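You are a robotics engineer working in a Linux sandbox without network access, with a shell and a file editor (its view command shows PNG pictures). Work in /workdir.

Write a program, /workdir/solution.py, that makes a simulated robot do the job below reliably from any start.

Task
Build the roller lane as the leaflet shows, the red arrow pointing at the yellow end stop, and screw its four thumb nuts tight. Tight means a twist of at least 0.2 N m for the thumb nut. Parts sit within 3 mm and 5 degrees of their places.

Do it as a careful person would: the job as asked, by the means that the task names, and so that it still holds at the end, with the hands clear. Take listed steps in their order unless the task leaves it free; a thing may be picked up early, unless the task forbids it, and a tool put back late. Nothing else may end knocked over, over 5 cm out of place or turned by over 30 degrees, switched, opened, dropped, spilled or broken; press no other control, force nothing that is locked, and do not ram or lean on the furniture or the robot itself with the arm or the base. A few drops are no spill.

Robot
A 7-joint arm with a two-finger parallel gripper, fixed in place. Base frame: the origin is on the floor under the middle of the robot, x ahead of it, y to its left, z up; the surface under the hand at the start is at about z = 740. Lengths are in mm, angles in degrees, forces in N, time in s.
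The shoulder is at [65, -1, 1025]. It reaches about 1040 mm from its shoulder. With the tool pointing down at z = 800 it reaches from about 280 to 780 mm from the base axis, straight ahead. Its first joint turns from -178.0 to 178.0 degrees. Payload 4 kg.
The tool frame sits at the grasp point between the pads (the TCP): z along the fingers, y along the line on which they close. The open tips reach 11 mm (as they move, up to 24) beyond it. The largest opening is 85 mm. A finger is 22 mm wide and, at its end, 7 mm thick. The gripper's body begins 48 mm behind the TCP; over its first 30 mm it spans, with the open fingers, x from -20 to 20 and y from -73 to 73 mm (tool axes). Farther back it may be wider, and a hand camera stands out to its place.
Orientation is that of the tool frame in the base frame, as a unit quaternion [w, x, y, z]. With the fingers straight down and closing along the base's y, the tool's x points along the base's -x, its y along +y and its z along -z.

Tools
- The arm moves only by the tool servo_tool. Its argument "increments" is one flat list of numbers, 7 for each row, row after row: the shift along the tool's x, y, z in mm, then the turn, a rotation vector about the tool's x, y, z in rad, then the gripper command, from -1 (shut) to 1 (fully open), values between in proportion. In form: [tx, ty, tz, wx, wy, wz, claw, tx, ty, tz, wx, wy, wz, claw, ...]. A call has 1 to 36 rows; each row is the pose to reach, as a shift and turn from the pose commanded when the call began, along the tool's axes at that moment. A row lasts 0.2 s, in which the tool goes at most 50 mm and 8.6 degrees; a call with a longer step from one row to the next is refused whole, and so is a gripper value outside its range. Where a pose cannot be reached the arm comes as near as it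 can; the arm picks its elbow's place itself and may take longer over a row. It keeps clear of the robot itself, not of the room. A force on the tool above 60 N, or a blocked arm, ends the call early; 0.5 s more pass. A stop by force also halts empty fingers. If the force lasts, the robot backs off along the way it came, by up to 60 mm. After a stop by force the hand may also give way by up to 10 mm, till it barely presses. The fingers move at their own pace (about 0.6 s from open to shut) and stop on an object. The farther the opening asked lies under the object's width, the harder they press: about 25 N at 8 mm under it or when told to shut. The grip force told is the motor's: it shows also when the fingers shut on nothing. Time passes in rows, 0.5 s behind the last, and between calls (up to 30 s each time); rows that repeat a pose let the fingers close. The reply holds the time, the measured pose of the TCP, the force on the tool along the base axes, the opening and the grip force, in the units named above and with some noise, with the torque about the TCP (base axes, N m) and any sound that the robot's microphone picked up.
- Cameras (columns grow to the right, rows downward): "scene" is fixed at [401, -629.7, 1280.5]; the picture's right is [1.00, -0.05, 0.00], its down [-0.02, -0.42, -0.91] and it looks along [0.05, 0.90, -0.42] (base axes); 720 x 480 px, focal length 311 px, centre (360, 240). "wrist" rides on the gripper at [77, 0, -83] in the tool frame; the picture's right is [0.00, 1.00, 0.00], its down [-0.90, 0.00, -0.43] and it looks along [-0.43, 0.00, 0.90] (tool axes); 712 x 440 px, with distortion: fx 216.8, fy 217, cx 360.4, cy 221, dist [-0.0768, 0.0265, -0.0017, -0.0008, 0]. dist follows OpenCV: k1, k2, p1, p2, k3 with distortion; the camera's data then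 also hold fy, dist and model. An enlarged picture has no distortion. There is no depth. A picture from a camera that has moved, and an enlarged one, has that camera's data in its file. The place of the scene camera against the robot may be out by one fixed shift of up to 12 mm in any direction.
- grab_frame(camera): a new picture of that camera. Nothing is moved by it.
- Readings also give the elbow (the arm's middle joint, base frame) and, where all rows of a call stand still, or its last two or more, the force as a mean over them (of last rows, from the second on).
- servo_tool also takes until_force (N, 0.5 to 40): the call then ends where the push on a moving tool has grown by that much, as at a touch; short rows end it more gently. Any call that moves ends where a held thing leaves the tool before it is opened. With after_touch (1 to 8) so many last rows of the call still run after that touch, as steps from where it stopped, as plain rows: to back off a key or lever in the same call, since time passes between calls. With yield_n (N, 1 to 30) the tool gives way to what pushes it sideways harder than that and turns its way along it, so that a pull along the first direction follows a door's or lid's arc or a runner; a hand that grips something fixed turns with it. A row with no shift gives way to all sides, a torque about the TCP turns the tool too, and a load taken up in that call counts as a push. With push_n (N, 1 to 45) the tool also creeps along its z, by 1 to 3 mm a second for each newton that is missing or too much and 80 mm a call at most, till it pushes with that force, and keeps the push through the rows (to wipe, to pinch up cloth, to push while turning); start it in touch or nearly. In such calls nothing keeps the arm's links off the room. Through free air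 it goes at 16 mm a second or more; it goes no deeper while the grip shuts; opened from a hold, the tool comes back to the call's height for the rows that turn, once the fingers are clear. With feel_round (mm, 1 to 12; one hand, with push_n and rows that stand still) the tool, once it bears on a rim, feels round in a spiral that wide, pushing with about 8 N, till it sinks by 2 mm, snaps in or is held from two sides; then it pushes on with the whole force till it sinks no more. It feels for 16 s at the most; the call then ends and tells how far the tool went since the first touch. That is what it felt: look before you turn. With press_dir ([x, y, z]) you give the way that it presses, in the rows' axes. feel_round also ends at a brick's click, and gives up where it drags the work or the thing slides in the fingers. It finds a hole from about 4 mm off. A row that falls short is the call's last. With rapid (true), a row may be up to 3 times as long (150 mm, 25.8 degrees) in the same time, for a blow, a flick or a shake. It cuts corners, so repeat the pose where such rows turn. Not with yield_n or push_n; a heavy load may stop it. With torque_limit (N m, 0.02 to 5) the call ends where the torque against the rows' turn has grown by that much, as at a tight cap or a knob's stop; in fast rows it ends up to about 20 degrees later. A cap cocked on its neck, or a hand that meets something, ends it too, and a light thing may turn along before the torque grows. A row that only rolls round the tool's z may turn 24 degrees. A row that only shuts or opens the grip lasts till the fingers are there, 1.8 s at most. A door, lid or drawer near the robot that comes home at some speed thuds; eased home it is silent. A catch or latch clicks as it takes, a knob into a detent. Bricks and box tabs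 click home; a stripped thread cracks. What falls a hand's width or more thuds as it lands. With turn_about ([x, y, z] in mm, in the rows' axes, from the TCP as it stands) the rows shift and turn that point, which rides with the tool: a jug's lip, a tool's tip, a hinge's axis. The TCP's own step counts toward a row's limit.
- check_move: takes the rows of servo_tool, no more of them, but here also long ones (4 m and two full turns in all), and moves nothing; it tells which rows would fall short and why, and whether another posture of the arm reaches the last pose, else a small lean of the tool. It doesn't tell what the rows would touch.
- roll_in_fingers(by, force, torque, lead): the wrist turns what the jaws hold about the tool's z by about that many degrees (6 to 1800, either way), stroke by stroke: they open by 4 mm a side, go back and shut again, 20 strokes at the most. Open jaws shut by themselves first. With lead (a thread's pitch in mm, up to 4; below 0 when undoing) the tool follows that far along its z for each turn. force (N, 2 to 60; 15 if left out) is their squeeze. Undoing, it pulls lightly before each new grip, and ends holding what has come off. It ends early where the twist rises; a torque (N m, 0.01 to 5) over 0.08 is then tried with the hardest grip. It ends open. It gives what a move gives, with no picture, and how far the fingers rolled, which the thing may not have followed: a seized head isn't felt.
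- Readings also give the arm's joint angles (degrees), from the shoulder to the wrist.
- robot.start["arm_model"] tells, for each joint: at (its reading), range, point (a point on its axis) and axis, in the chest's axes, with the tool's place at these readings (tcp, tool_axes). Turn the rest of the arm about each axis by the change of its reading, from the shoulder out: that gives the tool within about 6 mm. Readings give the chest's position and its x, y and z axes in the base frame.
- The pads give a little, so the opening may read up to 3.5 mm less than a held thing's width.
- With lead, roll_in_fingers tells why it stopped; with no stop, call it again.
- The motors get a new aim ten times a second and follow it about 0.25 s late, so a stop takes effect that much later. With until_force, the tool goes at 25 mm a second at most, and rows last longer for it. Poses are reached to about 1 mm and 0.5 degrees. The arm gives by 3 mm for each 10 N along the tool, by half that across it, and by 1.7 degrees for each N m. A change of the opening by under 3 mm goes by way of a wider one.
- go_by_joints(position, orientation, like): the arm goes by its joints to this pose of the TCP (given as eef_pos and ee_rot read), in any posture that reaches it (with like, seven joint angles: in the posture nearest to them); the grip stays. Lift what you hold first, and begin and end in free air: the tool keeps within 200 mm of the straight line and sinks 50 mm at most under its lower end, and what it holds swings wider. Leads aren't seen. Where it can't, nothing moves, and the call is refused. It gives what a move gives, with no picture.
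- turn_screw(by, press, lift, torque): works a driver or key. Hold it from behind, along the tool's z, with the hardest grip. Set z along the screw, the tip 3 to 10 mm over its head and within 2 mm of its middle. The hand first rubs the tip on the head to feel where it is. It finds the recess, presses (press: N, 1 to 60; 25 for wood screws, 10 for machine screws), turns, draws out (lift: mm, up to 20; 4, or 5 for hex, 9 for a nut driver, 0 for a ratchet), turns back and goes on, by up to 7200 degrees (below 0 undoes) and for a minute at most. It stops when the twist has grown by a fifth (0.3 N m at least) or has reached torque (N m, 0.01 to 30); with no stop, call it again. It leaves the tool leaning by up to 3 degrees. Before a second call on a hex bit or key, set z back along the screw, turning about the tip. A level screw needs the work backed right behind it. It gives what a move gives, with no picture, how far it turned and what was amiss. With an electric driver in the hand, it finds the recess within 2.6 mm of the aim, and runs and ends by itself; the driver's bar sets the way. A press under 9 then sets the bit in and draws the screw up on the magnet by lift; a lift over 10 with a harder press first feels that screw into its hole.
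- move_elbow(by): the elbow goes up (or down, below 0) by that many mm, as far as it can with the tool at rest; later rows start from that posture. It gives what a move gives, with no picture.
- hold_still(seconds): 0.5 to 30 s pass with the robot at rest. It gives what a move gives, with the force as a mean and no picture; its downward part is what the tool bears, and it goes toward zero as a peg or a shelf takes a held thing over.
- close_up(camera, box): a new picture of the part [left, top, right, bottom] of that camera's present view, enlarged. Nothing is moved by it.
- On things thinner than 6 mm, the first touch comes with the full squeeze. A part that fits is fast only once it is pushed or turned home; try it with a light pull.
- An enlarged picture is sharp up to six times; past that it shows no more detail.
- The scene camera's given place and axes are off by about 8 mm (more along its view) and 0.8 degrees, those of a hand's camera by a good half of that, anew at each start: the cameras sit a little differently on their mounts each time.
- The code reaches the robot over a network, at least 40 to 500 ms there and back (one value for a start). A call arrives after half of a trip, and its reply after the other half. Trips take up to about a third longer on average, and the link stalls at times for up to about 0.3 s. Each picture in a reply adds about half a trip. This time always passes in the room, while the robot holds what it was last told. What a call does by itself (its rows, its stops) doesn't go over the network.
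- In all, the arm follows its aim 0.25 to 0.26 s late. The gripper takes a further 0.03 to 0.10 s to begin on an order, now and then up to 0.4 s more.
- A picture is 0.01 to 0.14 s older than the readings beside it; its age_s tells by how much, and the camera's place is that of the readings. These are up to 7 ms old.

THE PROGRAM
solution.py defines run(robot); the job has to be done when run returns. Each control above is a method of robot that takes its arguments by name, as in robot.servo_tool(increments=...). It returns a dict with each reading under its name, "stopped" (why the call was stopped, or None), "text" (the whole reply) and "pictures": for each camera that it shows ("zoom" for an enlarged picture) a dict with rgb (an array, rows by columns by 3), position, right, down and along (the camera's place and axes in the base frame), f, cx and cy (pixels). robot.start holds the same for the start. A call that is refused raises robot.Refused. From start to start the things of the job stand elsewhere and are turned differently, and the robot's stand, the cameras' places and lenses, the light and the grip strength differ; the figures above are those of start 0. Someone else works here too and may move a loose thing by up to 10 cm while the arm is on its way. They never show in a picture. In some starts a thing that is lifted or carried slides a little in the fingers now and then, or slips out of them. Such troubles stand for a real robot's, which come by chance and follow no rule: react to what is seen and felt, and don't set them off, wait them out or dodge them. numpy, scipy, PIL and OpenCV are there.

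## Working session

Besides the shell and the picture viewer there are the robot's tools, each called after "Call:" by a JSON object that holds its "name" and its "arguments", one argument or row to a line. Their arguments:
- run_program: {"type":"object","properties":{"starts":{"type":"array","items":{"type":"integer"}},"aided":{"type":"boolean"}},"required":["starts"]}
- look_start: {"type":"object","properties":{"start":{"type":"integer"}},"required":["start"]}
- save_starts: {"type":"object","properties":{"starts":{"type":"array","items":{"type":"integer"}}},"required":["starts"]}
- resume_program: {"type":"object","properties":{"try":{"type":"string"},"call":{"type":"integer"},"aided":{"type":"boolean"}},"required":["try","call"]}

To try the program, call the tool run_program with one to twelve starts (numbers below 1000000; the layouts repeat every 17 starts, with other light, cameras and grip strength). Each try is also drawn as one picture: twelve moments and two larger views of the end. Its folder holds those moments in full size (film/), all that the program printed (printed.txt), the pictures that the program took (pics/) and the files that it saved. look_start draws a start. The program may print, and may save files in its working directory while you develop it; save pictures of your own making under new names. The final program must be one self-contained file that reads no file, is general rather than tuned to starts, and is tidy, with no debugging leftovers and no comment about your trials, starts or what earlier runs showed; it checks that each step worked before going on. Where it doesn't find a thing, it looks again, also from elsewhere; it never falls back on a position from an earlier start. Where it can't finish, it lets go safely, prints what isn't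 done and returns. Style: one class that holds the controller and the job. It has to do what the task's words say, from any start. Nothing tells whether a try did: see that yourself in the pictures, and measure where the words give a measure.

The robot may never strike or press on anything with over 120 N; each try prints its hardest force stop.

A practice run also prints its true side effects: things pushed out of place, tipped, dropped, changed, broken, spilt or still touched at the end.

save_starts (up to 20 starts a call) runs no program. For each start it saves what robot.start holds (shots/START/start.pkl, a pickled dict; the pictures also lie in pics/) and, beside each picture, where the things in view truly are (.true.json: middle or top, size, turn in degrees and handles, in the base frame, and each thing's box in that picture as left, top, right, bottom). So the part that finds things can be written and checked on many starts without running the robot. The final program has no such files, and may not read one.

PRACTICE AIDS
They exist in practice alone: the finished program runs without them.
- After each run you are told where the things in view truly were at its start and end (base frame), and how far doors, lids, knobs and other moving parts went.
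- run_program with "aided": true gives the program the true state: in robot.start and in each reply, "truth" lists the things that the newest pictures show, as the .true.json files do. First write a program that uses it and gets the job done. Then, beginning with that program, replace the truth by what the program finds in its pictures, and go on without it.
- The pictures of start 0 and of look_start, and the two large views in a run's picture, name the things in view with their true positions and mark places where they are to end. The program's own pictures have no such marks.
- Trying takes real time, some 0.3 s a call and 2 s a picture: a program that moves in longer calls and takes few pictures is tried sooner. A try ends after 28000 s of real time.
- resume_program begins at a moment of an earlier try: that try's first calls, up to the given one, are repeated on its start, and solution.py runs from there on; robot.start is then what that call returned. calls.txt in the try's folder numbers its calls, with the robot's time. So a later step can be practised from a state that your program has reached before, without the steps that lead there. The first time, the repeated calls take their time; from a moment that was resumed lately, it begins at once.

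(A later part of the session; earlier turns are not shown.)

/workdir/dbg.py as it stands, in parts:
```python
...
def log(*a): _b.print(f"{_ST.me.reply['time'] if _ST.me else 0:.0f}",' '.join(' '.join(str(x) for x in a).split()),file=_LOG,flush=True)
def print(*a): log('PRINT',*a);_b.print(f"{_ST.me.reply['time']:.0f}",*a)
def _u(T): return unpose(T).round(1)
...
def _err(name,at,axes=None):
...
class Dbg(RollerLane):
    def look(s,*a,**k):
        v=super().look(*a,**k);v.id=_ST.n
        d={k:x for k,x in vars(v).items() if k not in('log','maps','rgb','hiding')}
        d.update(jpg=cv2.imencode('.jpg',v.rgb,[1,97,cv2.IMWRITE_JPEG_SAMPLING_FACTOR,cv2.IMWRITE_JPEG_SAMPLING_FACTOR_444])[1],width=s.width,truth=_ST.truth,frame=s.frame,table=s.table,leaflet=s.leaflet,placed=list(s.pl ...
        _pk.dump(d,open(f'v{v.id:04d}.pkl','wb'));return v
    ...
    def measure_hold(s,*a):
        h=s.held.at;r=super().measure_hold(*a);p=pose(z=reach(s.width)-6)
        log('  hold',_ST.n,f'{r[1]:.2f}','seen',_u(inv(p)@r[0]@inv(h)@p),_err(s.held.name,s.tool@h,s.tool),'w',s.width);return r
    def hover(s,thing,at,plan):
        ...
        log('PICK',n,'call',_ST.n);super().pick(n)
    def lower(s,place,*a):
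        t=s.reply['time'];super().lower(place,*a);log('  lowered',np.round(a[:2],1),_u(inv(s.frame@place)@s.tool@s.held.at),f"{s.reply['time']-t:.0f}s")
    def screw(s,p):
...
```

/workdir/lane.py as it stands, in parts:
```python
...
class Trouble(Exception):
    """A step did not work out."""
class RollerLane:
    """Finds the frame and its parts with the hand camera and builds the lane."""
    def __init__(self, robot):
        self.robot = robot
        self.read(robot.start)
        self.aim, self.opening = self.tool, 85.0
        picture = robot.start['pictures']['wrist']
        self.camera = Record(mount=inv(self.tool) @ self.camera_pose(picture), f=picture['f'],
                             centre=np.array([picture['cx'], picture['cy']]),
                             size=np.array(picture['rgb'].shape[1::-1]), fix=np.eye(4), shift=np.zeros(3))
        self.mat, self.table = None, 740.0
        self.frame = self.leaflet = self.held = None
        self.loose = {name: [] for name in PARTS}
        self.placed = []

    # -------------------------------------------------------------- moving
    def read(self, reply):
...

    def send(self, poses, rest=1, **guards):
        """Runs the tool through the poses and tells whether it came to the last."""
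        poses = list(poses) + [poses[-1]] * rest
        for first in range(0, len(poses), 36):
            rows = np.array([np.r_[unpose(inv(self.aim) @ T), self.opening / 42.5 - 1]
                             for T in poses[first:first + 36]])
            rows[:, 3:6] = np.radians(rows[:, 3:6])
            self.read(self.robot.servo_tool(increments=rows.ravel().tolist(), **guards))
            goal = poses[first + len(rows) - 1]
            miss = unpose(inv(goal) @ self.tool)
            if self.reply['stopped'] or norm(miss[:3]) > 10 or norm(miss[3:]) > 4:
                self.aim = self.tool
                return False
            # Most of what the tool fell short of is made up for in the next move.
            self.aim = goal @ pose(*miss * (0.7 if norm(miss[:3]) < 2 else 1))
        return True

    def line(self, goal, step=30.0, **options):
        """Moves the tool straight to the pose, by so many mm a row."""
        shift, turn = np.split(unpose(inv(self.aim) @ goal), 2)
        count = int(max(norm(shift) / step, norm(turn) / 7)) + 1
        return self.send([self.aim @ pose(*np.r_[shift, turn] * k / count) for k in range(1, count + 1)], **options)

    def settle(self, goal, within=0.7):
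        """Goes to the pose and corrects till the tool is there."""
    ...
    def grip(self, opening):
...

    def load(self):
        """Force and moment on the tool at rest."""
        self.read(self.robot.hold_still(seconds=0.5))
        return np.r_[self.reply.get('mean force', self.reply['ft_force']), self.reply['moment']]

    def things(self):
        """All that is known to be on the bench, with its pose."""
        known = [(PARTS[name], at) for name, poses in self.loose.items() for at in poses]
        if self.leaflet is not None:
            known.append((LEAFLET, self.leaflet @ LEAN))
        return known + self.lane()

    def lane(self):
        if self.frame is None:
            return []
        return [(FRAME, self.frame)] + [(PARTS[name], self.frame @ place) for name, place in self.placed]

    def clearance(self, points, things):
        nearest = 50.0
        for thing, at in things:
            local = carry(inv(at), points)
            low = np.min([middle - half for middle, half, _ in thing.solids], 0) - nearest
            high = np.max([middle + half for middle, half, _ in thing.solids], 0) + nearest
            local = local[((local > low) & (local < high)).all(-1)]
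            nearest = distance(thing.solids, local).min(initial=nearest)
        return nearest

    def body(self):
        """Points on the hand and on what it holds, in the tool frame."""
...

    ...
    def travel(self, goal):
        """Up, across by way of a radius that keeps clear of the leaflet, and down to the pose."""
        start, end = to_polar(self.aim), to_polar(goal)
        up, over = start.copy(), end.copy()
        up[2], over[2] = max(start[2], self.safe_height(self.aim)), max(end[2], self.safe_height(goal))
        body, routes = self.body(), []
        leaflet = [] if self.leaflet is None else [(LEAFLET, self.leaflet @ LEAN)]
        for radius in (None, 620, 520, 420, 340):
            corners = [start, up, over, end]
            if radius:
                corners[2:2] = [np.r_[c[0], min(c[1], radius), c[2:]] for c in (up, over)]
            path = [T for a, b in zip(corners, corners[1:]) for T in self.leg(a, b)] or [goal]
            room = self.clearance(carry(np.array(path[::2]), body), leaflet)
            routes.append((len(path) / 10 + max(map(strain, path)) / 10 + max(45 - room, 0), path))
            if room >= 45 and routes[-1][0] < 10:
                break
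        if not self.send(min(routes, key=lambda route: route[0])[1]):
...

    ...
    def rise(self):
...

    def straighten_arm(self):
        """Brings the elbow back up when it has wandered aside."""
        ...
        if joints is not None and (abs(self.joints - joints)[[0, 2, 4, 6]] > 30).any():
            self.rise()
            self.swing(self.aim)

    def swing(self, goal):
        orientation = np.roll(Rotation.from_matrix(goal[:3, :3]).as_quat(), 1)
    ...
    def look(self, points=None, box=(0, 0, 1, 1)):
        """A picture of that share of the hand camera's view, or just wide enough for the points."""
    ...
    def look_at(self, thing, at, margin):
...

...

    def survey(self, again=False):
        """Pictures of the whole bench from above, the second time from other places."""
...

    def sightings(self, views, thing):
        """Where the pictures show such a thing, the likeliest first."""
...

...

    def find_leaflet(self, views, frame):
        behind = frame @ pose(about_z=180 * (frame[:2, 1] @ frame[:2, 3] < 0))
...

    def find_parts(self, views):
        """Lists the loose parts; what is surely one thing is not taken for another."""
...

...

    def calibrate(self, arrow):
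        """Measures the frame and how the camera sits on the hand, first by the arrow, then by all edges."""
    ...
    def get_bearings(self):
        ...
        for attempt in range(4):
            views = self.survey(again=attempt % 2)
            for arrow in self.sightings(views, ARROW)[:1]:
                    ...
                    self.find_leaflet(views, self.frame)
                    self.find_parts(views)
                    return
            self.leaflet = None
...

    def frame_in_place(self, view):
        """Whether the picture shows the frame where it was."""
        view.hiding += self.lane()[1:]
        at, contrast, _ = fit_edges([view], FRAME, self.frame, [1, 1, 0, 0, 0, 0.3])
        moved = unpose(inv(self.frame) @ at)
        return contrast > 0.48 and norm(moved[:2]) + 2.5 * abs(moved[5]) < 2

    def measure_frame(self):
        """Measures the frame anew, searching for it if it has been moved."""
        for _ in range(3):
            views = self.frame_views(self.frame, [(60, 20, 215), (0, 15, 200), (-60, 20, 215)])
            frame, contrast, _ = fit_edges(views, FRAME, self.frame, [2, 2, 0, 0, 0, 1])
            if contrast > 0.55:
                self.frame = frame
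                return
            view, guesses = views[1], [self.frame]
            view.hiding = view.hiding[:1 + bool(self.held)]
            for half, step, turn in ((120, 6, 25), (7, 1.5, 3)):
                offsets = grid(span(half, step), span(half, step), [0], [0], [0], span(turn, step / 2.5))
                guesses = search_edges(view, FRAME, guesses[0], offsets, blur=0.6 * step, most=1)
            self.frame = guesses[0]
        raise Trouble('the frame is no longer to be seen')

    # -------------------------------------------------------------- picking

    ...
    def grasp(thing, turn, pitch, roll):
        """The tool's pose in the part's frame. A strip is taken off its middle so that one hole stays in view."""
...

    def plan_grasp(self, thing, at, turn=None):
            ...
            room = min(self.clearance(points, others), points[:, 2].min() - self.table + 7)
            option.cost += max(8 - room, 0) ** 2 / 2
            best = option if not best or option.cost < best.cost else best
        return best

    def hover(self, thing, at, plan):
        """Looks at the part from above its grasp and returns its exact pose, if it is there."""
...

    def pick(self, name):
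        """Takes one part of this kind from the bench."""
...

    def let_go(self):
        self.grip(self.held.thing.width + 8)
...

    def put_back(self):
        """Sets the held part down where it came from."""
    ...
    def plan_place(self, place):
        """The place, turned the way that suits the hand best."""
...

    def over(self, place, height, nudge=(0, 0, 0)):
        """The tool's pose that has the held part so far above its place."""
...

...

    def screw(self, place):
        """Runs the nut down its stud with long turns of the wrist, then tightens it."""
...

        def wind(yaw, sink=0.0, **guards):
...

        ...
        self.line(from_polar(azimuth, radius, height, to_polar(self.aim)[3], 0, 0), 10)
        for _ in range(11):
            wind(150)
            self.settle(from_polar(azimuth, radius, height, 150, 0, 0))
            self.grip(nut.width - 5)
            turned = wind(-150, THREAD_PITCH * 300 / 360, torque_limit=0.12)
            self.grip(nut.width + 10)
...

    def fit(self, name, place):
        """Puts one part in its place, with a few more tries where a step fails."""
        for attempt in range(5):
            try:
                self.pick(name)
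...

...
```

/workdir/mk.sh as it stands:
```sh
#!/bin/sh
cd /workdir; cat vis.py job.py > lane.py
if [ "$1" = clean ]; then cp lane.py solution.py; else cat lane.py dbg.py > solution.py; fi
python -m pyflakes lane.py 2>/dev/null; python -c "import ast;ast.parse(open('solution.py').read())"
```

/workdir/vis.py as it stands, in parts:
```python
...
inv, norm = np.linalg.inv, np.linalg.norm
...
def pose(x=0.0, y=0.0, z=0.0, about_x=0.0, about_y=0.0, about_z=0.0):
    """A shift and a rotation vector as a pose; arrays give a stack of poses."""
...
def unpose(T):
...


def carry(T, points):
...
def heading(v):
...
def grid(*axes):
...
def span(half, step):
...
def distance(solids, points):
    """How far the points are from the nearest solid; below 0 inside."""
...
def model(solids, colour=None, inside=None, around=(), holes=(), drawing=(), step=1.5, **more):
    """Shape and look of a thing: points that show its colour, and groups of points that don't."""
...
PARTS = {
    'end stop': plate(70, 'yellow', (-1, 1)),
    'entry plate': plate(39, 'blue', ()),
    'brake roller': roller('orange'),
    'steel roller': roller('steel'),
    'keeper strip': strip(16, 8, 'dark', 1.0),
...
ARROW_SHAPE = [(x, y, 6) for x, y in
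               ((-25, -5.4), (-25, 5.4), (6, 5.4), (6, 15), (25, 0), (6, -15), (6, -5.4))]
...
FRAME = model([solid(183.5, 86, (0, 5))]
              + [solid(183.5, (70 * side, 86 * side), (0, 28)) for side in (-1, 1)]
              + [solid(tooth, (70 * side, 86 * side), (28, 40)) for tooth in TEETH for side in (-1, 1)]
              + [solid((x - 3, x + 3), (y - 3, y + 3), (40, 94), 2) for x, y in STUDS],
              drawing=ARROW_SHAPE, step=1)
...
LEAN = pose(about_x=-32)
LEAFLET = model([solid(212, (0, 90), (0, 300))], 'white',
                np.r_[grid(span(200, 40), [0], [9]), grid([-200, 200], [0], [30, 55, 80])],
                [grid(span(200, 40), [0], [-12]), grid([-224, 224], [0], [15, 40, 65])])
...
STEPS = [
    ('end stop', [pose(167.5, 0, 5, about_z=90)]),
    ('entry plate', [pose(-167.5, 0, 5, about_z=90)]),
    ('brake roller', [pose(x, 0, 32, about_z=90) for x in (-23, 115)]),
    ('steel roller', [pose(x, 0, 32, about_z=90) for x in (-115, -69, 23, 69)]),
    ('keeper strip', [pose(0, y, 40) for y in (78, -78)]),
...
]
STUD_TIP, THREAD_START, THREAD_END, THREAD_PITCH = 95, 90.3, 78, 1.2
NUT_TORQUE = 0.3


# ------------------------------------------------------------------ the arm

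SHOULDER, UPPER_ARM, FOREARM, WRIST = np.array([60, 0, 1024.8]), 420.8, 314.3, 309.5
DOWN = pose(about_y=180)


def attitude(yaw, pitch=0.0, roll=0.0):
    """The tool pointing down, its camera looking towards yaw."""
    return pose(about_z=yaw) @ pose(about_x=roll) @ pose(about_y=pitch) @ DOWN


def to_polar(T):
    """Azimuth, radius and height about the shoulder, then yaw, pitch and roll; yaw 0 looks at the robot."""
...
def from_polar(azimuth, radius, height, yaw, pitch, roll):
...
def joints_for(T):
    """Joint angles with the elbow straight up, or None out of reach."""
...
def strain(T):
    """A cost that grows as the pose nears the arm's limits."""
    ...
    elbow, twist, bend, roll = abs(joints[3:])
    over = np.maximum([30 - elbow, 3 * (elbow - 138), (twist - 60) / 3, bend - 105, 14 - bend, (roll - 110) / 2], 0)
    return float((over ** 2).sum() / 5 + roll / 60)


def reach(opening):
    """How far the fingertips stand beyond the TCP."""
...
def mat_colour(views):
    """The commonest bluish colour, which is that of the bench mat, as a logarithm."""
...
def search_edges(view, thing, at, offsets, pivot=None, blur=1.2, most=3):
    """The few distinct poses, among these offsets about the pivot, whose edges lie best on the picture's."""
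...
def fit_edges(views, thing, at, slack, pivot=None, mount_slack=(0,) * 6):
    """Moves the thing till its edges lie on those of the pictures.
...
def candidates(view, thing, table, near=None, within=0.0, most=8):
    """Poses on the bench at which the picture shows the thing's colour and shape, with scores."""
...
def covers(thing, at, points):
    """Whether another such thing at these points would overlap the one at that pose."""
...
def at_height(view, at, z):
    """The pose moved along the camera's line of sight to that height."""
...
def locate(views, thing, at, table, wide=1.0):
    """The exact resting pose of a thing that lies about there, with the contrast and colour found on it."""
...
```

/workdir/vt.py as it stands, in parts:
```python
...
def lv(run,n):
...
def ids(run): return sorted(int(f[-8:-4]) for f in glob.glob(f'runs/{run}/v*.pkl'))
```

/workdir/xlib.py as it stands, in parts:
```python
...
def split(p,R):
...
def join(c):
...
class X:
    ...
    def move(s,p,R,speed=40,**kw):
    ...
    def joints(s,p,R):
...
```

```bash
cd /workdir && cat > a6.py <<'EOF'
from vt import *
def lane_model(placed,names):
    solids=list(FRAME.solids);holes=[]
    for name,place in placed:
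        if name not in names:continue
        R=abs(place[:3,:3]).round()
        for m,h,ax in PARTS[name].solids:
            solids.append((carry(place,m[None])[0],R@h,None if ax is None else int(R[:,ax].argmax())))
    return model(solids,drawing=ARROW_SHAPE,step=1)
runs=sys.argv[1:] or ['010_start1','010_start2','010_start3']
for r in runs:
    I=ids(r);f0=None
    for l in open(f'runs/{r}/log.txt'):
        if 'measure_frame' in l:
            n=int(l.split()[2]);vs=[lv(r,i) for i in I if i<=n][-3:]
            if f0 is None:f0=vs[0].frame
            out=[]
            for names in ((),('keeper strip','spacer','guide rail'),list(PARTS)):
                t=time.time();M=lane_model(vs[0].placed,names)
                for v in vs: v.hiding=v.hiding[:1+bool(v.held)]+[(PARTS[k],f0@p) for k,p in v.placed if k not in names]
                a,c,_=fit_edges(vs,M,f0,[2,2,0,0,0,1]);a2,c2,_=fit_edges(vs,M,f0@pose(9,7,about_z=2),[2,2,0,0,0,1]);out.append(f'{c:.2f} {unpose(inv(f0)@a)[[0,1,5]].round(1)} off:{c2:.2f} {time.time()-t:.1f}s')
            print(r[-6:],n,len(vs[0].placed),' | '.join(out))
EOF
time python a6.py
```

```text
start1 251 8 0.76 [ 0.  0. -0.] off:0.48 1.0s | 0.76 [ 0.  0. -0.] off:0.48 0.9s | 0.68 [-0.2  0.  -0. ] off:0.46 2.6s
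start1 317 9 0.66 [-0.2  0.2  0. ] off:0.39 1.0s | 0.65 [-0.2  0.1  0. ] off:0.40 0.8s | 0.61 [-0.5  0.1  0. ] off:0.40 2.5s
start1 412 10 0.67 [0.2 1.1 0.1] off:0.33 1.0s | 0.65 [0.1 0.4 0. ] off:0.33 0.7s | 0.66 [-0.3  0.5  0. ] off:0.46 2.4s
start1 457 11 0.67 [0.  0.8 0. ] off:0.37 1.0s | 0.65 [-0.2  0.5  0. ] off:0.36 0.8s | 0.66 [-0.4  0.6 -0. ] off:0.47 2.5s
start1 533 14 0.60 [-0.3  1.   0.1] off:0.31 0.9s | 0.61 [-0.3  0.5  0.1] off:0.31 0.9s | 0.61 [-0.5  0.5  0.1] off:0.39 2.7s
start1 673 16 0.68 [-0.2  0.6  0.1] off:0.34 1.0s | 0.69 [-0.5  0.5  0. ] off:0.40 1.0s | 0.69 [-0.6  0.2  0. ] off:0.44 2.9s
start1 789 17 0.68 [ 0.1  0.7 -0. ] off:0.35 1.0s | 0.69 [-0.3  0.6 -0. ] off:0.42 1.0s | 0.69 [-0.6  0.4 -0.1] off:0.47 3.0s
start2 260 8 0.77 [ 0.  -0.1  0. ] off:0.40 1.0s | 0.77 [ 0.  -0.1  0. ] off:0.40 0.9s | 0.70 [ 0.2  0.1 -0. ] off:0.44 2.5s
start2 279 8 0.74 [0.1 0.  0. ] off:0.36 0.9s | 0.74 [0.1 0.  0. ] off:0.36 0.8s | 0.67 [ 0.2  0.2 -0. ] off:0.39 2.5s
start2 350 10 0.70 [ 0.1 -0.9  0. ] off:0.35 1.0s | 0.68 [ 0.1 -0.4  0.1] off:0.38 0.7s | 0.69 [ 0.3 -0.2  0. ] off:0.46 2.4s
start2 435 13 0.70 [ 0.1 -1.   0.1] off:0.30 0.9s | 0.71 [ 0.2 -0.4  0.1] off:0.36 0.8s | 0.71 [ 0.2 -0.3  0.1] off:0.46 2.6s
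start2 519 15 0.70 [-0.   0.1  0. ] off:0.33 0.9s | 0.70 [ 0.1 -0.5  0. ] off:0.36 0.9s | 0.67 [ 0.3 -0.2  0. ] off:0.41 2.8s
start2 549 16 0.72 [-0.2 -0.   0. ] off:0.37 1.0s | 0.72 [ 0.1 -0.2  0.1] off:0.43 1.1s | 0.73 [0.2 0.  0. ] off:0.49 3.2s
start3 300 8 0.74 [-0.  0. -0.] off:0.47 1.1s | 0.74 [-0.  0. -0.] off:0.47 1.0s | 0.68 [-0.2  0.1 -0. ] off:0.48 3.0s
start3 373 10 0.65 [-0.   0.7  0.1] off:0.35 1.2s | 0.63 [-0.  -0.1  0. ] off:0.36 0.8s | 0.66 [-0.2 -0.1 -0. ] off:0.48 2.8s
start3 437 12 0.68 [-0.1  0.3  0.1] off:0.37 1.1s | 0.66 [-0.1 -0.1  0.1] off:0.35 0.9s | 0.67 [-0.2 -0.1 -0. ] off:0.46 2.9s
real	1m19.034s
user	1m18.129s
sys	0m0.762s
```

```bash
cd /workdir && cp job.py job_v1.py && python - <<'EOF'
s=open('vis.py').read()
s=s.replace("STUD_TIP, THREAD_START, THREAD_END, THREAD_PITCH = 95, 90.3, 78, 1.2","STUD_TIP, THREAD_START, THREAD_END, THREAD_PITCH = 95, 88, 78, 1.0")
s=s.replace('''NUT_TORQUE = 0.3

''','''NUT_TORQUE = 0.3


def assembly(placed):
    """The frame with these parts in their places, as one model."""
    solids = list(FRAME.solids)
    for name, place in placed:
        axes = abs(place[:3, :3]).round()
        solids += [(carry(place, middle[None])[0], axes @ half, axis if axis is None else axes[:, axis].argmax())
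                   for middle, half, axis in PARTS[name].solids]
    return model(solids, drawing=ARROW_SHAPE, step=1)

''')
s=s.replace('''    over = np.maximum([30 - elbow, 3 * (elbow - 138), (twist - 60) / 3, bend - 105, 14 - bend, (roll - 110) / 2], 0)
''','''    over = np.maximum([-10 - joints[1], 30 - elbow, 3 * (elbow - 138), (twist - 60) / 3, bend - 105, 14 - bend,
                       (roll - 110) / 2], 0)
''')
open('vis.py','w').write(s)

s=open('job.py').read()
def rep(a,b,cnt=1):
    global s
    assert s.count(a)>=1,a
    s=s.replace(a,b)
def between(a,b,new):
    global s
    i=s.index(a);j=s.index(b,i);s=s[:i]+new+s[j:]
rep('''        self.placed = []
''','''        self.placed, self.ruled_out, self.last_seen = [], [], None
''')
between("    def send(self","    def line(",'''    def send(self, poses, trim=True, **guards):
        """Runs the tool through the poses and tells whether it came to the last.

        With trim, most of what the tool falls short of is made up for in the next move.
        """
        poses = list(poses) + [poses[-1]]
        for first in range(0, len(poses), 36):
            rows = np.array([np.r_[unpose(inv(self.aim) @ T), self.opening / 42.5 - 1]
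                             for T in poses[first:first + 36]])
            rows[:, 3:6] = np.radians(rows[:, 3:6])
            self.read(self.robot.servo_tool(increments=rows.ravel().tolist(), **guards))
            goal = poses[first + len(rows) - 1]
            miss = unpose(inv(goal) @ self.tool)
            arrived = not self.reply['stopped'] and norm(miss[:3]) < 10 and norm(miss[3:]) < 4
            self.aim = goal @ pose(*miss * trim * (0.7 if norm(miss[:3]) < 2 else 1)) if arrived else self.tool
            self.check_hold()
            if not arrived:
                return False
        return True

''')
between("    def things(self)","    def clearance(",'''    def things(self):
        """All that is known to be on the bench, with its pose."""
        return [(PARTS[name], at) for name, poses in self.loose.items() for at in poses] + self.fixtures()

    def fixtures(self):
        lane = [] if self.frame is None else [(assembly(self.placed), self.frame)]
        return lane + self.leaflets()

    def leaflets(self):
        return [] if self.leaflet is None else [(LEAFLET, self.leaflet @ LEAN)]

''')
rep('''        leaflet = [] if self.leaflet is None else [(LEAFLET, self.leaflet @ LEAN)]
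''','')
rep("room = self.clearance(carry(np.array(path[::2]), body), leaflet)","room = self.clearance(carry(np.array(path[::2]), body), self.leaflets())")
between("    def survey(self","    def sightings(",'''    def pictures_from(self, stand):
        """A wide picture and two enlarged ones from that pose."""
        self.opening = 85.0
        self.travel(stand)
        return [self.look(box=box) for box in ((0, 0, 1, 1), (0.25, 0, 0.75, 0.5), (0.25, 0.36, 0.75, 0.86))]

    def ease(self, T):
        """A cost for looking from this pose, which grows near the arm's limits and the leaflet."""
        return strain(T) + max(40 - self.clearance(carry(T, self.body()), self.leaflets()), 0)

    def stand_over(self, spot, turns=(0, -45, 45, -90, 90)):
        """A pose with the camera right above the spot."""
        stands = []
        for turn, height in product(turns, (240, 310)):
            T = attitude(heading(spot - SHOULDER[:2]) + 180 + turn, 15)
            T[:3, 3] = np.r_[spot - (T @ self.camera.mount)[:2, 3], self.table + height]
            stands.append(T)
        return min(stands, key=lambda T: self.ease(T) + T[2, 3] / 30)

    def survey(self, again):
        """Pictures of the whole bench from above, the second time from other places."""
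        azimuths = [70, 33, -3, -40] if again else [85, 50, 15, -20, -55]
        side = 1 if to_polar(self.aim)[0] > 15 else -1
        stands = [from_polar(azimuth, *((470, 1000, 0, 28, 0) if again else (400, 1035, 0, 31, 0)))
                  for azimuth in azimuths[::side]]
        stands += [self.stand_over(np.array([310, side * y]), [90]) for y in (-200, 120)]
        views = [view for stand in stands for view in self.pictures_from(stand)]
        if self.mat is None:
            self.mat = mat_colour(views)
        for view in views:
            view.mat = self.mat
        return views

    def search(self, name):
        """Looks for such a part, first where one was last seen, then all over the bench."""
        last = self.aim[:2, 3] if self.last_seen is None else self.last_seen
        spots = [spot for spot in grid([310, 520, 730], [-650, -400, -150, 100, 350, 560])
                 if self.clearance(np.r_[spot, self.table + 120][None], self.leaflets()) > 40]
        for turns, least in (((0, -45, 45, -90, 90), 0.45), ((-90, -130), 0.3)):
            for spot in [last] + sorted(spots, key=lambda spot: norm(spot - last)):
                stand = self.stand_over(spot, turns)
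                if self.ease(stand) < 30:
                    self.straighten_arm()
                    self.find_parts(self.pictures_from(stand), [name], least)
                if self.loose[name]:
                    return
        self.ruled_out = []
        raise Trouble(f'no loose {name} was found')

''')
between("    def sightings(","    def find_leaflet(",'''    def sightings(self, views, thing, least=0.45):
        """Where the pictures show such a thing, the likeliest first."""
        found = []
        for view in views:
            for colour, at in candidates(view, thing, self.table):
                if colour > least and self.hidden(view.pose, thing, at) < 0.5:
                    fits = [fit_edges([view], thing, at_height(view, at, self.table + rest),
                                      [4, 4, 0, 0, 0, 3 * bool(thing.radius)]) for rest in thing.rests]
                    at, contrast, _ = max(fits, key=lambda fit: fit[1])
                    found.append((colour * contrast, at))
        distinct = []
        for score, at in sorted(found, key=lambda f: -f[0]):
            if score > 0.55 * least and not any(covers(thing, other, at[None, :3, 3])[0] for other in distinct):
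                distinct.append(at)
        return distinct

    def hidden(self, camera, thing, at):
        """The share of the thing that the lane or the leaflet hides from a camera at that pose."""
        points = carry(at, thing.inside)[:, None]
        rays = points + np.linspace(0, 0.8, 50)[:, None] * (camera[:3, 3] - points)
        blocked = np.zeros(len(points), bool)
        for other, where in self.fixtures():
            blocked |= distance(other.solids, carry(inv(where), rays)).min(1) < 2
        return blocked.mean()

''')
between("    def find_parts(","    def calibrate(",'''    def find_parts(self, views, names, least=0.45):
        """Adds to the list of loose parts; what is surely one thing is not taken for another."""
        for name in sorted(names, key=lambda n: (PARTS[n].colour in ('steel', 'white'), -PARTS[n].radius)):
            thing = PARTS[name]
            wanted = len(dict(STEPS)[name]) - sum(name == other for other, _ in self.placed)
            for at in self.sightings(views, thing, least):
                core, things = carry(at, thing.inside * (0.6, 0.5, 1)), self.things()
                taken = np.mean([self.clearance(point[None], things) < 3 for point in core[::2]]) > 0.4
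                wrong = any(other == name and norm(spot - at[:2, 3]) < 12 for other, spot in self.ruled_out)
                if len(self.loose[name]) < wanted and not taken and not wrong:
                    self.loose[name].append(at)

    def frame_views(self, frame, stands):
        """Pictures of the frame from above it, with the hand turned and tilted."""
        azimuth, radius = to_polar(frame)[:2]
        views = []
        for yaw, pitch, height in stands:
            options = [from_polar(azimuth, radius - back, self.table + height, yaw, pitch, 0)
                       for back in (0, 30, 60, 90)]
            self.travel(min(options, key=lambda T: self.ease(T) + norm(T[:2, 3] - frame[:2, 3]) / 20))
            self.load()
            views.append(self.look_at(FRAME, frame @ pose(z=-20), -40))
        return views

''')
rep("self.survey(again=attempt % 2)","self.survey(attempt % 2)")
rep("self.find_parts(views)\n","self.find_parts(views, PARTS)\n")
between("    def frame_in_place(","    # -------------------------------------------------------------- picking",'''    def frame_in_place(self, view):
        """Whether the picture shows the frame where it was."""
        at, contrast, _ = fit_edges([view], assembly(self.placed), self.frame, [1, 1, 0, 0, 0, 0.3])
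        moved = unpose(inv(self.frame) @ at)
        return contrast > 0.48 and norm(moved[:2]) + 2.5 * abs(moved[5]) < 2.5

    def measure_frame(self):
        """Measures the frame anew, searching for it if it has been moved."""
        lane = assembly(self.placed)
        for _ in range(3):
            views = self.frame_views(self.frame, [(60, 20, 215), (0, 15, 200), (-60, 20, 215)])
            frame, contrast, _ = fit_edges(views, lane, self.frame, [2, 2, 0, 0, 0, 1])
            if contrast > 0.55:
                self.frame = frame
                return
            for half, step, turn in ((120, 6, 25), (7, 1.5, 3)):
                offsets = grid(span(half, step), span(half, step), [0], [0], [0], span(turn, step / 2.5))
                self.frame = search_edges(views[1], lane, self.frame, offsets, blur=0.6 * step, most=1)[0]
        raise Trouble('the frame is no longer to be seen')

''')
rep('''            option.cost += max(8 - room, 0) ** 2 / 2
''','''            option.cost += max(8 - room, 0) ** 2 / 2
            option.cost += 12 * self.hidden(pose(z=45) @ option.tool @ self.camera.mount, thing, at)
''')
between("    def hover(","    def let_go(",'''    def find_exactly(self, name, at, earlier=()):
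        """The exact pose of the loose part that should lie about there, and the picture of it."""
        thing = PARTS[name]
        view = self.look_at(thing, at, 10 if earlier else 25)
        view.hiding += self.fixtures()
        found = locate([*earlier, view], thing, at, self.table, 0.4 if earlier else 1)
        in_sight = not earlier or self.hidden(view.pose, thing, at) < 0.3
        if in_sight and (fit_edges([view], thing, found.at, [1, 1, 0, 0, 0, 0])[1] < 0.45 or found.colour < 0.2):
            self.ruled_out.append((name, at[:2, 3]))
            raise Trouble(f'the {name} is not where it was seen')
        return found.at, view

    def pick(self, name):
        """Takes one part of this kind from the bench."""
        thing = PARTS[name]
        if not self.loose[name]:
            self.search(name)
        self.straighten_arm()
        plans = [self.plan_grasp(thing, at) for at in self.loose[name]]
        choice = int(np.argmin([plan.cost + norm(plan.tool[:2, 3]) / 50 for plan in plans]))
        at, plan = self.loose[name].pop(choice), plans[choice]
        self.last_seen, self.opening = at[:2, 3], 70.0
        for _ in range(3):
            self.travel(pose(z=150 if thing.form == 'strip' else 110) @ plan.tool)
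            at, far = self.find_exactly(name, at)
            looked, plan = plan, self.plan_grasp(thing, at, to_polar(self.aim)[3])
            if norm(unpose(inv(looked.tool) @ plan.tool)[3:]) < 12:
                break
        back = -plan.tool[:3, 2] if plan.angles[2] else np.array([0, 0, 1])
        self.opening = plan.opening
        self.line(pose(*back * 45) @ plan.tool)
        at, _ = self.find_exactly(name, at, [far])
        tool = at @ self.grasp(thing, *plan.angles)
        self.settle(pose(*back * 28) @ tool, 1.0)
        if self.line(tool, 5, until_force=6) or self.tool[2, 3] < tool[2, 3] + 2:
            self.grip(0)
        if self.opening or abs(self.width - thing.width) > 2.5:
            self.grip(plan.opening)
            self.line(pose(*back * 45) @ tool)
            raise Trouble(f'the fingers did not get the {name}')
        off = (inv(tool) @ self.tool)[:3, 3]
        self.held = Record(name=name, thing=thing, origin=at,
                           at=pose(-off[0], 0, -off[2]) @ inv(self.grasp(thing, *plan.angles[:2], 0)))
        self.line(pose(*back * 45) @ self.aim, 12)

    def check_hold(self):
        if self.held and abs(self.width - self.held.thing.width) > 3.5:
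            name, self.last_seen = self.held.name, (self.tool @ self.held.at)[:2, 3]
            self.held, self.ruled_out = None, []
            raise Trouble(f'the {name} slipped out of the fingers')

    def measure_hold(self):
        """Looks how the part lies between the fingers and allows for it if it has slid."""
        held, long = self.held, bool(self.held.thing.radius)
        at, pads = self.tool @ held.at, self.tool @ pose(z=reach(self.width) - 6)
        view = self.look_at(held.thing, at, 12)
        view.hiding = view.hiding[:1]
        offsets = grid(span(9, 1), [0], span(6, 1), [0], span(4 * long, 1), [0])
        fits = []
        for guess in [at] + search_edges(view, held.thing, at, offsets, pads, 0.7):
            found, contrast, _ = fit_edges([view], held.thing, guess, [1.5, 0.3, 1.5, 0, long, 0.1 * long], pads)
            slide = unpose(inv(pads) @ found @ inv(at) @ pads) * (1, 0, 1, 0, 1, 0)
            fits.append((contrast - 0.02 * norm(slide), slide))
        score, slide = max(fits, key=lambda fit: fit[0])
        if score > 0.4 and norm(slide) > 1.8:
            held.at = inv(self.tool) @ pads @ pose(*slide) @ inv(pads) @ at
        return score, slide

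''')
between("    def over(","    def screw(",'''    def over(self, place, height):
        """The tool's pose that has the held part so far above its place."""
        return self.frame @ place @ pose(z=height) @ inv(self.held.at)

    def jiggle(self, place, height, size):
        """Circles the held part about the place, so that it slides off an edge that it rests on."""
        k = np.arange(1, 31) / 30
        swell = size * np.minimum(2 * np.sin(np.pi * k), 1)
        turn = swell * np.sin(4 * np.pi * k) * 0.35 * bool(self.held.thing.radius)
        circles = pose(swell * np.cos(6 * np.pi * k), swell * np.sin(6 * np.pi * k), about_z=turn)
        self.send([self.over(place @ T, height) for T in circles], trim=False)

    def lower(self, place, end, seat):
        """Lowers the part to that height or onto its seat, jiggling it under a light push where it catches."""
        strip, goal = self.held.thing.form == 'strip', end - 2.5 * seat
        for size in (1.3, 1.9, 2.6, 3.4, None):
            self.line(self.over(place, goal), 3, trim=False, until_force=6 if strip else 12)
            load = self.load() - self.held.load
            now = unpose(inv(self.frame @ place) @ self.tool @ self.held.at)
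            caught = strip and not seat and (abs(load[3:] @ self.tool[:3, 1]) > 0.15 or load[2] > 3)
            if now[2] < end + (3 if seat else 1.5) and not caught:
                return place @ pose(*now[:2], about_z=now[5])
            if size:
                self.jiggle(place, max(goal, now[2] - 2.5), size)
        raise Trouble(f'the {self.held.name} does not go in')

    def insert(self, place):
        """Brings the held part into its place and lets go of it."""
        thing = self.held.thing
        place = self.plan_place(place)
        tip, thread, ledge = np.array([STUD_TIP, THREAD_START, THREAD_END]) - place[2, 3]
        clear = {'plate': 35, 'roller': 22}.get(thing.form, tip)
        self.travel(self.over(place, clear + 30))
        if not self.frame_in_place(self.look()):
            self.measure_frame()
            self.travel(self.over(place, clear + 30))
        self.line(self.over(place, clear + 12))
        self.measure_hold()
        self.settle(self.over(place, clear + 4))
        self.held.load = self.load()
        for height in (tip - 6, ledge - 4) if thing.form == 'strip' else ():
            self.lower(place, height, seat=False)
        self.lower(place, thread if self.held.name == 'thumb nut' else 0, seat=True)
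        self.let_go()

''')
s=s.replace("                return place @ pose(*now[:2], about_z=now[5])\n","                return\n")
rep("for _ in range(11):\n            wind(150)\n            self.settle(from_polar(azimuth, radius, height, 150, 0, 0))","for _ in range(14):\n            wind(115)\n            self.settle(from_polar(azimuth, radius, height, 115, 0, 0))")
rep("wind(-150, THREAD_PITCH * 300 / 360,","wind(-115, THREAD_PITCH * 230 / 360,")
rep("view.hiding += self.lane()\n","view.hiding += self.fixtures()\n")
rep("for attempt in range(5):\n            try:","for _ in range(8):\n            try:")
rep('''                self.rise()
                if self.held:
                    self.put_back()
''','''                self.recover()
''')
rep('''    def fit(self''','''    def recover(self):
        """Frees the hand after a step that failed."""
        try:
            self.rise()
            if self.held:
                self.put_back()
        except Trouble as trouble:
            print(f'{trouble}')

    def fit(self''')
open('job.py','w').write(s)

s=open('dbg.py').read()
between("    def send(s","    def load(",'''    def send(s,poses,*a,**k):
        r=None
        try: r=super().send(poses,*a,**k);return r
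        finally: log('    mv',len(poses),poses[-1][:3,3].round(1),'miss',_u(inv(poses[-1])@s.tool),r,'F',s.reply['ft_force'],s.reply['moment'],'w',s.width,s.joints.round().astype(int))
    def check_hold(s):
        h=s.held
        try: super().check_hold()
        except Trouble:
            log('  LOST at',_u(s.tool@h.at)[:3],'from',_u(h.origin)[:3],'call',_ST.n);raise
    def search(s,n):
        log('  search',n,s.last_seen);super().search(n)
    def jiggle(s,p,h,size):
        log('  jiggle',f'{h:.1f}',size);super().jiggle(p,h,size)
''')
between("    def find_parts(s","    def frame_in_place(",'''    def find_parts(s,v,names,*a):
        super().find_parts(v,names,*a);log('parts',v[0].id,{n[:3]:[a[:2,3].round().astype(int).tolist() for a in s.loose[n]] for n in names})
        if len(names)==1 and v[0].truth_:
            t=v[0].truth_;log('   truth',[(x['centre'],x.get('yaw'),x.get('tilt')) for x in (t['things'] if isinstance(t,dict) else t) if x['name']==names[0]])
''')
rep("v.id=_ST.n\n","v.id=_ST.n;v.truth_=_ST.truth\n")
between("        log('  hold'","    def pick(",'''        log('  hold',_ST.n,f'{r[0]:.2f}','seen',r[1][[0,2,4]].round(1),'APPLIED'*(h is not s.held.at),_err(s.held.name,s.tool@h,s.tool),'w',s.width);return r
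    def plan_grasp(s,thing,at,turn=None):
        p=super().plan_grasp(thing,at,turn)
        if turn is not None:log('  plan',p.angles,f'{p.cost:.0f}')
        return p
''')
rep('''super().lower(place,*a);log('  lowered',np.round(a[:2],1)''','''super().lower(place,*a,**k);log('  lowered',np.round(a[:1],1)''')
rep("def lower(s,place,*a):","def lower(s,place,*a,**k):")
open('dbg.py','w').write(s)
EOF
./mk.sh; cat > a7.py <<'EOF'
from lane import *
import pickle,time
import vt
class R:
    start=pickle.load(open('shots/3/start.pkl','rb'))
me=RollerLane(R)
v=vt.lv('010_start3',453)
me.frame,me.leaflet,me.table,me.mat=v.frame,v.leaflet,v.table,v.mat
for y in (-200,120,200,-120):
    T=me.stand_over(np.array([310,y]),[90]);print(to_polar(T).round(),joints_for(T).round(),me.ease(T))
for turns in ((0,-45,45,-90,90),(-90,-130)):
  for spot in grid([310,520,730],[-650,-400,-150,100,350,560]):
    T=me.stand_over(spot,turns);print(spot,to_polar(T)[:4].round(),round(me.ease(T)),end=' | ')
  print()
me.placed=v.placed
t=time.time();me.find_parts([vt.lv('010_start3',i) for i in vt.ids('010_start3') if 453<=i<=472],['spacer']);print(me.loose['spacer'],time.time()-t)
t=time.time();p=me.plan_grasp(PARTS['spacer'],pose(273,-45,739.5));print(p.angles,p.cost,time.time()-t)
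v=vt.lv('010_start1',746);me.frame,me.leaflet,me.placed=v.frame,v.leaflet,v.placed
t=time.time();p=me.plan_grasp(PARTS['thumb nut'],pose(381,-181,739.5));print(p.angles,p.cost,time.time()-t)
EOF
python a7.py
```

```text
[ -48.  324. 1049.   99.   15.    0.] [-61.   6.   0. 101. -14.  79. 116.] 3.841221857005646
[  15.  282. 1049.  101.   15.    0.] [ -0.   1.   0. 107. -14.  79. 119.] 6.208194306772306
[  29.  324. 1049.   99.   15.    0.] [ 16.   6.   0. 101. -14.  79. 116.] 3.841221857005646
[ -37.  282. 1049.  101.   15.    0.] [-51.   1.   0. 107. -14.  79. 119.] 6.208194306772306
[ 310. -650.] [-69. 643. 979.  -0.] 0 | [ 310. -400.] [-58. 418. 979.  -0.] 0 | [ 310. -150.] [-39. 256. 979.  53.] 1 | [310. 100.] [ 13. 234. 979.  54.] 1 | [310. 350.] [ 55. 377. 979.  -0.] 0 | [310. 560.] [ 66. 560. 979.  -0.] 0 | [ 520. -650.] [-55. 743. 979.  -0.] 0 | [ 520. -400.] [-41. 556. 979.  -0.] 0 | [ 520. -150.] [-18. 431. 979.  -0.] 0 | [520. 100.] [ 12. 417. 979.  -0.] 0 | [520. 350.] [ 37. 525. 979.  -0.] 0 | [520. 560.] [ 51. 671. 979.  -0.] 0 | [ 730. -650.] [-44. 880. 979.  -0.] 1000 | [ 730. -400.] [-31. 727. 979.  -0.] 0 | [ 730. -150.] [-13. 633. 979.  -0.] 0 | [730. 100.] [  9. 624. 979.  -0.] 0 | [730. 350.] [ 28. 703. 979.  -0.] 0 | [730. 560.] [ 40. 820. 979.  -0.] 1000 | 
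[ 310. -650.] [-65. 699. 979. -94.] 1000 | [ 310. -400.] [-52. 475. 979. -96.] 2 | [ 310. -150.] [ -21.  297. 1049. -100.] 5 | [310. 100.] [  33.  275. 1049. -101.] 7 | [310. 350.] [ 62. 434. 979. -97.] 2 | [310. 560.] [ 71. 616. 979. -95.] 2 | [ 520. -650.] [-51. 798. 979. -94.] 1000 | [ 520. -400.] [-36. 612. 979. -95.] 2 | [ 520. -150.] [-12. 487. 979. -96.] 2 | [520. 100.] [ 19. 474. 979. -96.] 2 | [520. 350.] [ 43. 581. 979. -95.] 2 | [520. 560.] [ 55. 727. 979. -94.] 1000 | [ 730. -650.] [-41. 935. 979. -93.] 1000 | [ 730. -400.] [ -28.  816.  979. -133.] 1000 | [ 730. -150.] [  -8.  689. 1049.  -94.] 1000 | [730. 100.] [ 13. 680. 979. -94.] 1000 | [730. 350.] [ 32. 758. 979. -94.] 1000 | [730. 560.] [ 43. 875. 979. -93.] 1000 | 
[] 2.6454756259918213
(165, -10, 0) 5.110306258484182 0.06188631057739258
(180, 0, 0) 2.4805679873389255 0.16533637046813965
```

```bash
cd /workdir && sed -i 's/product(turns, (240, 310))/product(turns, (170, 240, 310))/; s|self.ease(T) + T\[2, 3\] / 30)|self.ease(T) + abs(T[2, 3] - self.table - 240) / 20)|' job.py && ./mk.sh && python a7.py | head -6
```

```text
[-48. 324. 979.  99.  15.   0.] [-61.  10.   0. 110. -15.  66. 120.] 6.648525025745013
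[  15.  282. 1049.  101.   15.    0.] [ -0.   1.   0. 107. -14.  79. 119.] 6.208194306772306
[ 29. 324. 979.  99.  15.   0.] [ 16.  10.   0. 110. -15.  66. 120.] 6.648525025745013
[ -37.  282. 1049.  101.   15.    0.] [-51.   1.   0. 107. -14.  79. 119.] 6.208194306772306
[ 310. -650.] [-69. 643. 979.  -0.] 0 | [ 310. -400.] [-58. 418. 979.  -0.] 0 | [ 310. -150.] [-39. 256. 979.  53.] 1 | [310. 100.] [ 13. 234. 979.  54.] 1 | [310. 350.] [ 55. 377. 979.  -0.] 0 | [310. 560.] [ 66. 560. 979.  -0.] 0 | [ 520. -650.] [-55. 743. 979.  -0.] 0 | [ 520. -400.] [-41. 556. 979.  -0.] 0 | [ 520. -150.] [-18. 431. 979.  -0.] 0 | [520. 100.] [ 12. 417. 979.  -0.] 0 | [520. 350.] [ 37. 525. 979.  -0.] 0 | [520. 560.] [ 51. 671. 979.  -0.] 0 | [ 730. -650.] [-44. 880. 979.  -0.] 1000 | [ 730. -400.] [-31. 727. 979.  -0.] 0 | [ 730. -150.] [-13. 633. 979.  -0.] 0 | [730. 100.] [  9. 624. 979.  -0.] 0 | [730. 350.] [ 28. 703. 979.  -0.] 0 | [730. 560.] [ 40. 820. 979.  -0.] 1000 | 
[ 310. -650.] [-65. 699. 909. -94.] 87 | [ 310. -400.] [-52. 475. 979. -96.] 2 | [ 310. -150.] [ -21.  297. 1049. -100.] 5 | [310. 100.] [  33.  275. 1049. -101.] 7 | [310. 350.] [ 62. 434. 979. -97.] 2 | [310. 560.] [ 71. 616. 979. -95.] 2 | [ 520. -650.] [-51. 798. 979. -94.] 1000 | [ 520. -400.] [-36. 612. 979. -95.] 2 | [ 520. -150.] [-12. 487. 979. -96.] 2 | [520. 100.] [ 19. 474. 979. -96.] 2 | [520. 350.] [ 43. 581. 979. -95.] 2 | [520. 560.] [ 55. 727. 979. -94.] 1000 | [ 730. -650.] [-41. 935. 979. -93.] 1000 | [ 730. -400.] [ -28.  816.  979. -133.] 1000 | [ 730. -150.] [ -8. 689. 909. -94.] 72 | [730. 100.] [ 13. 680. 909. -94.] 3 | [730. 350.] [ 32. 758. 979. -94.] 1000 | [730. 560.] [ 43. 875. 979. -93.] 1000 | 
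```

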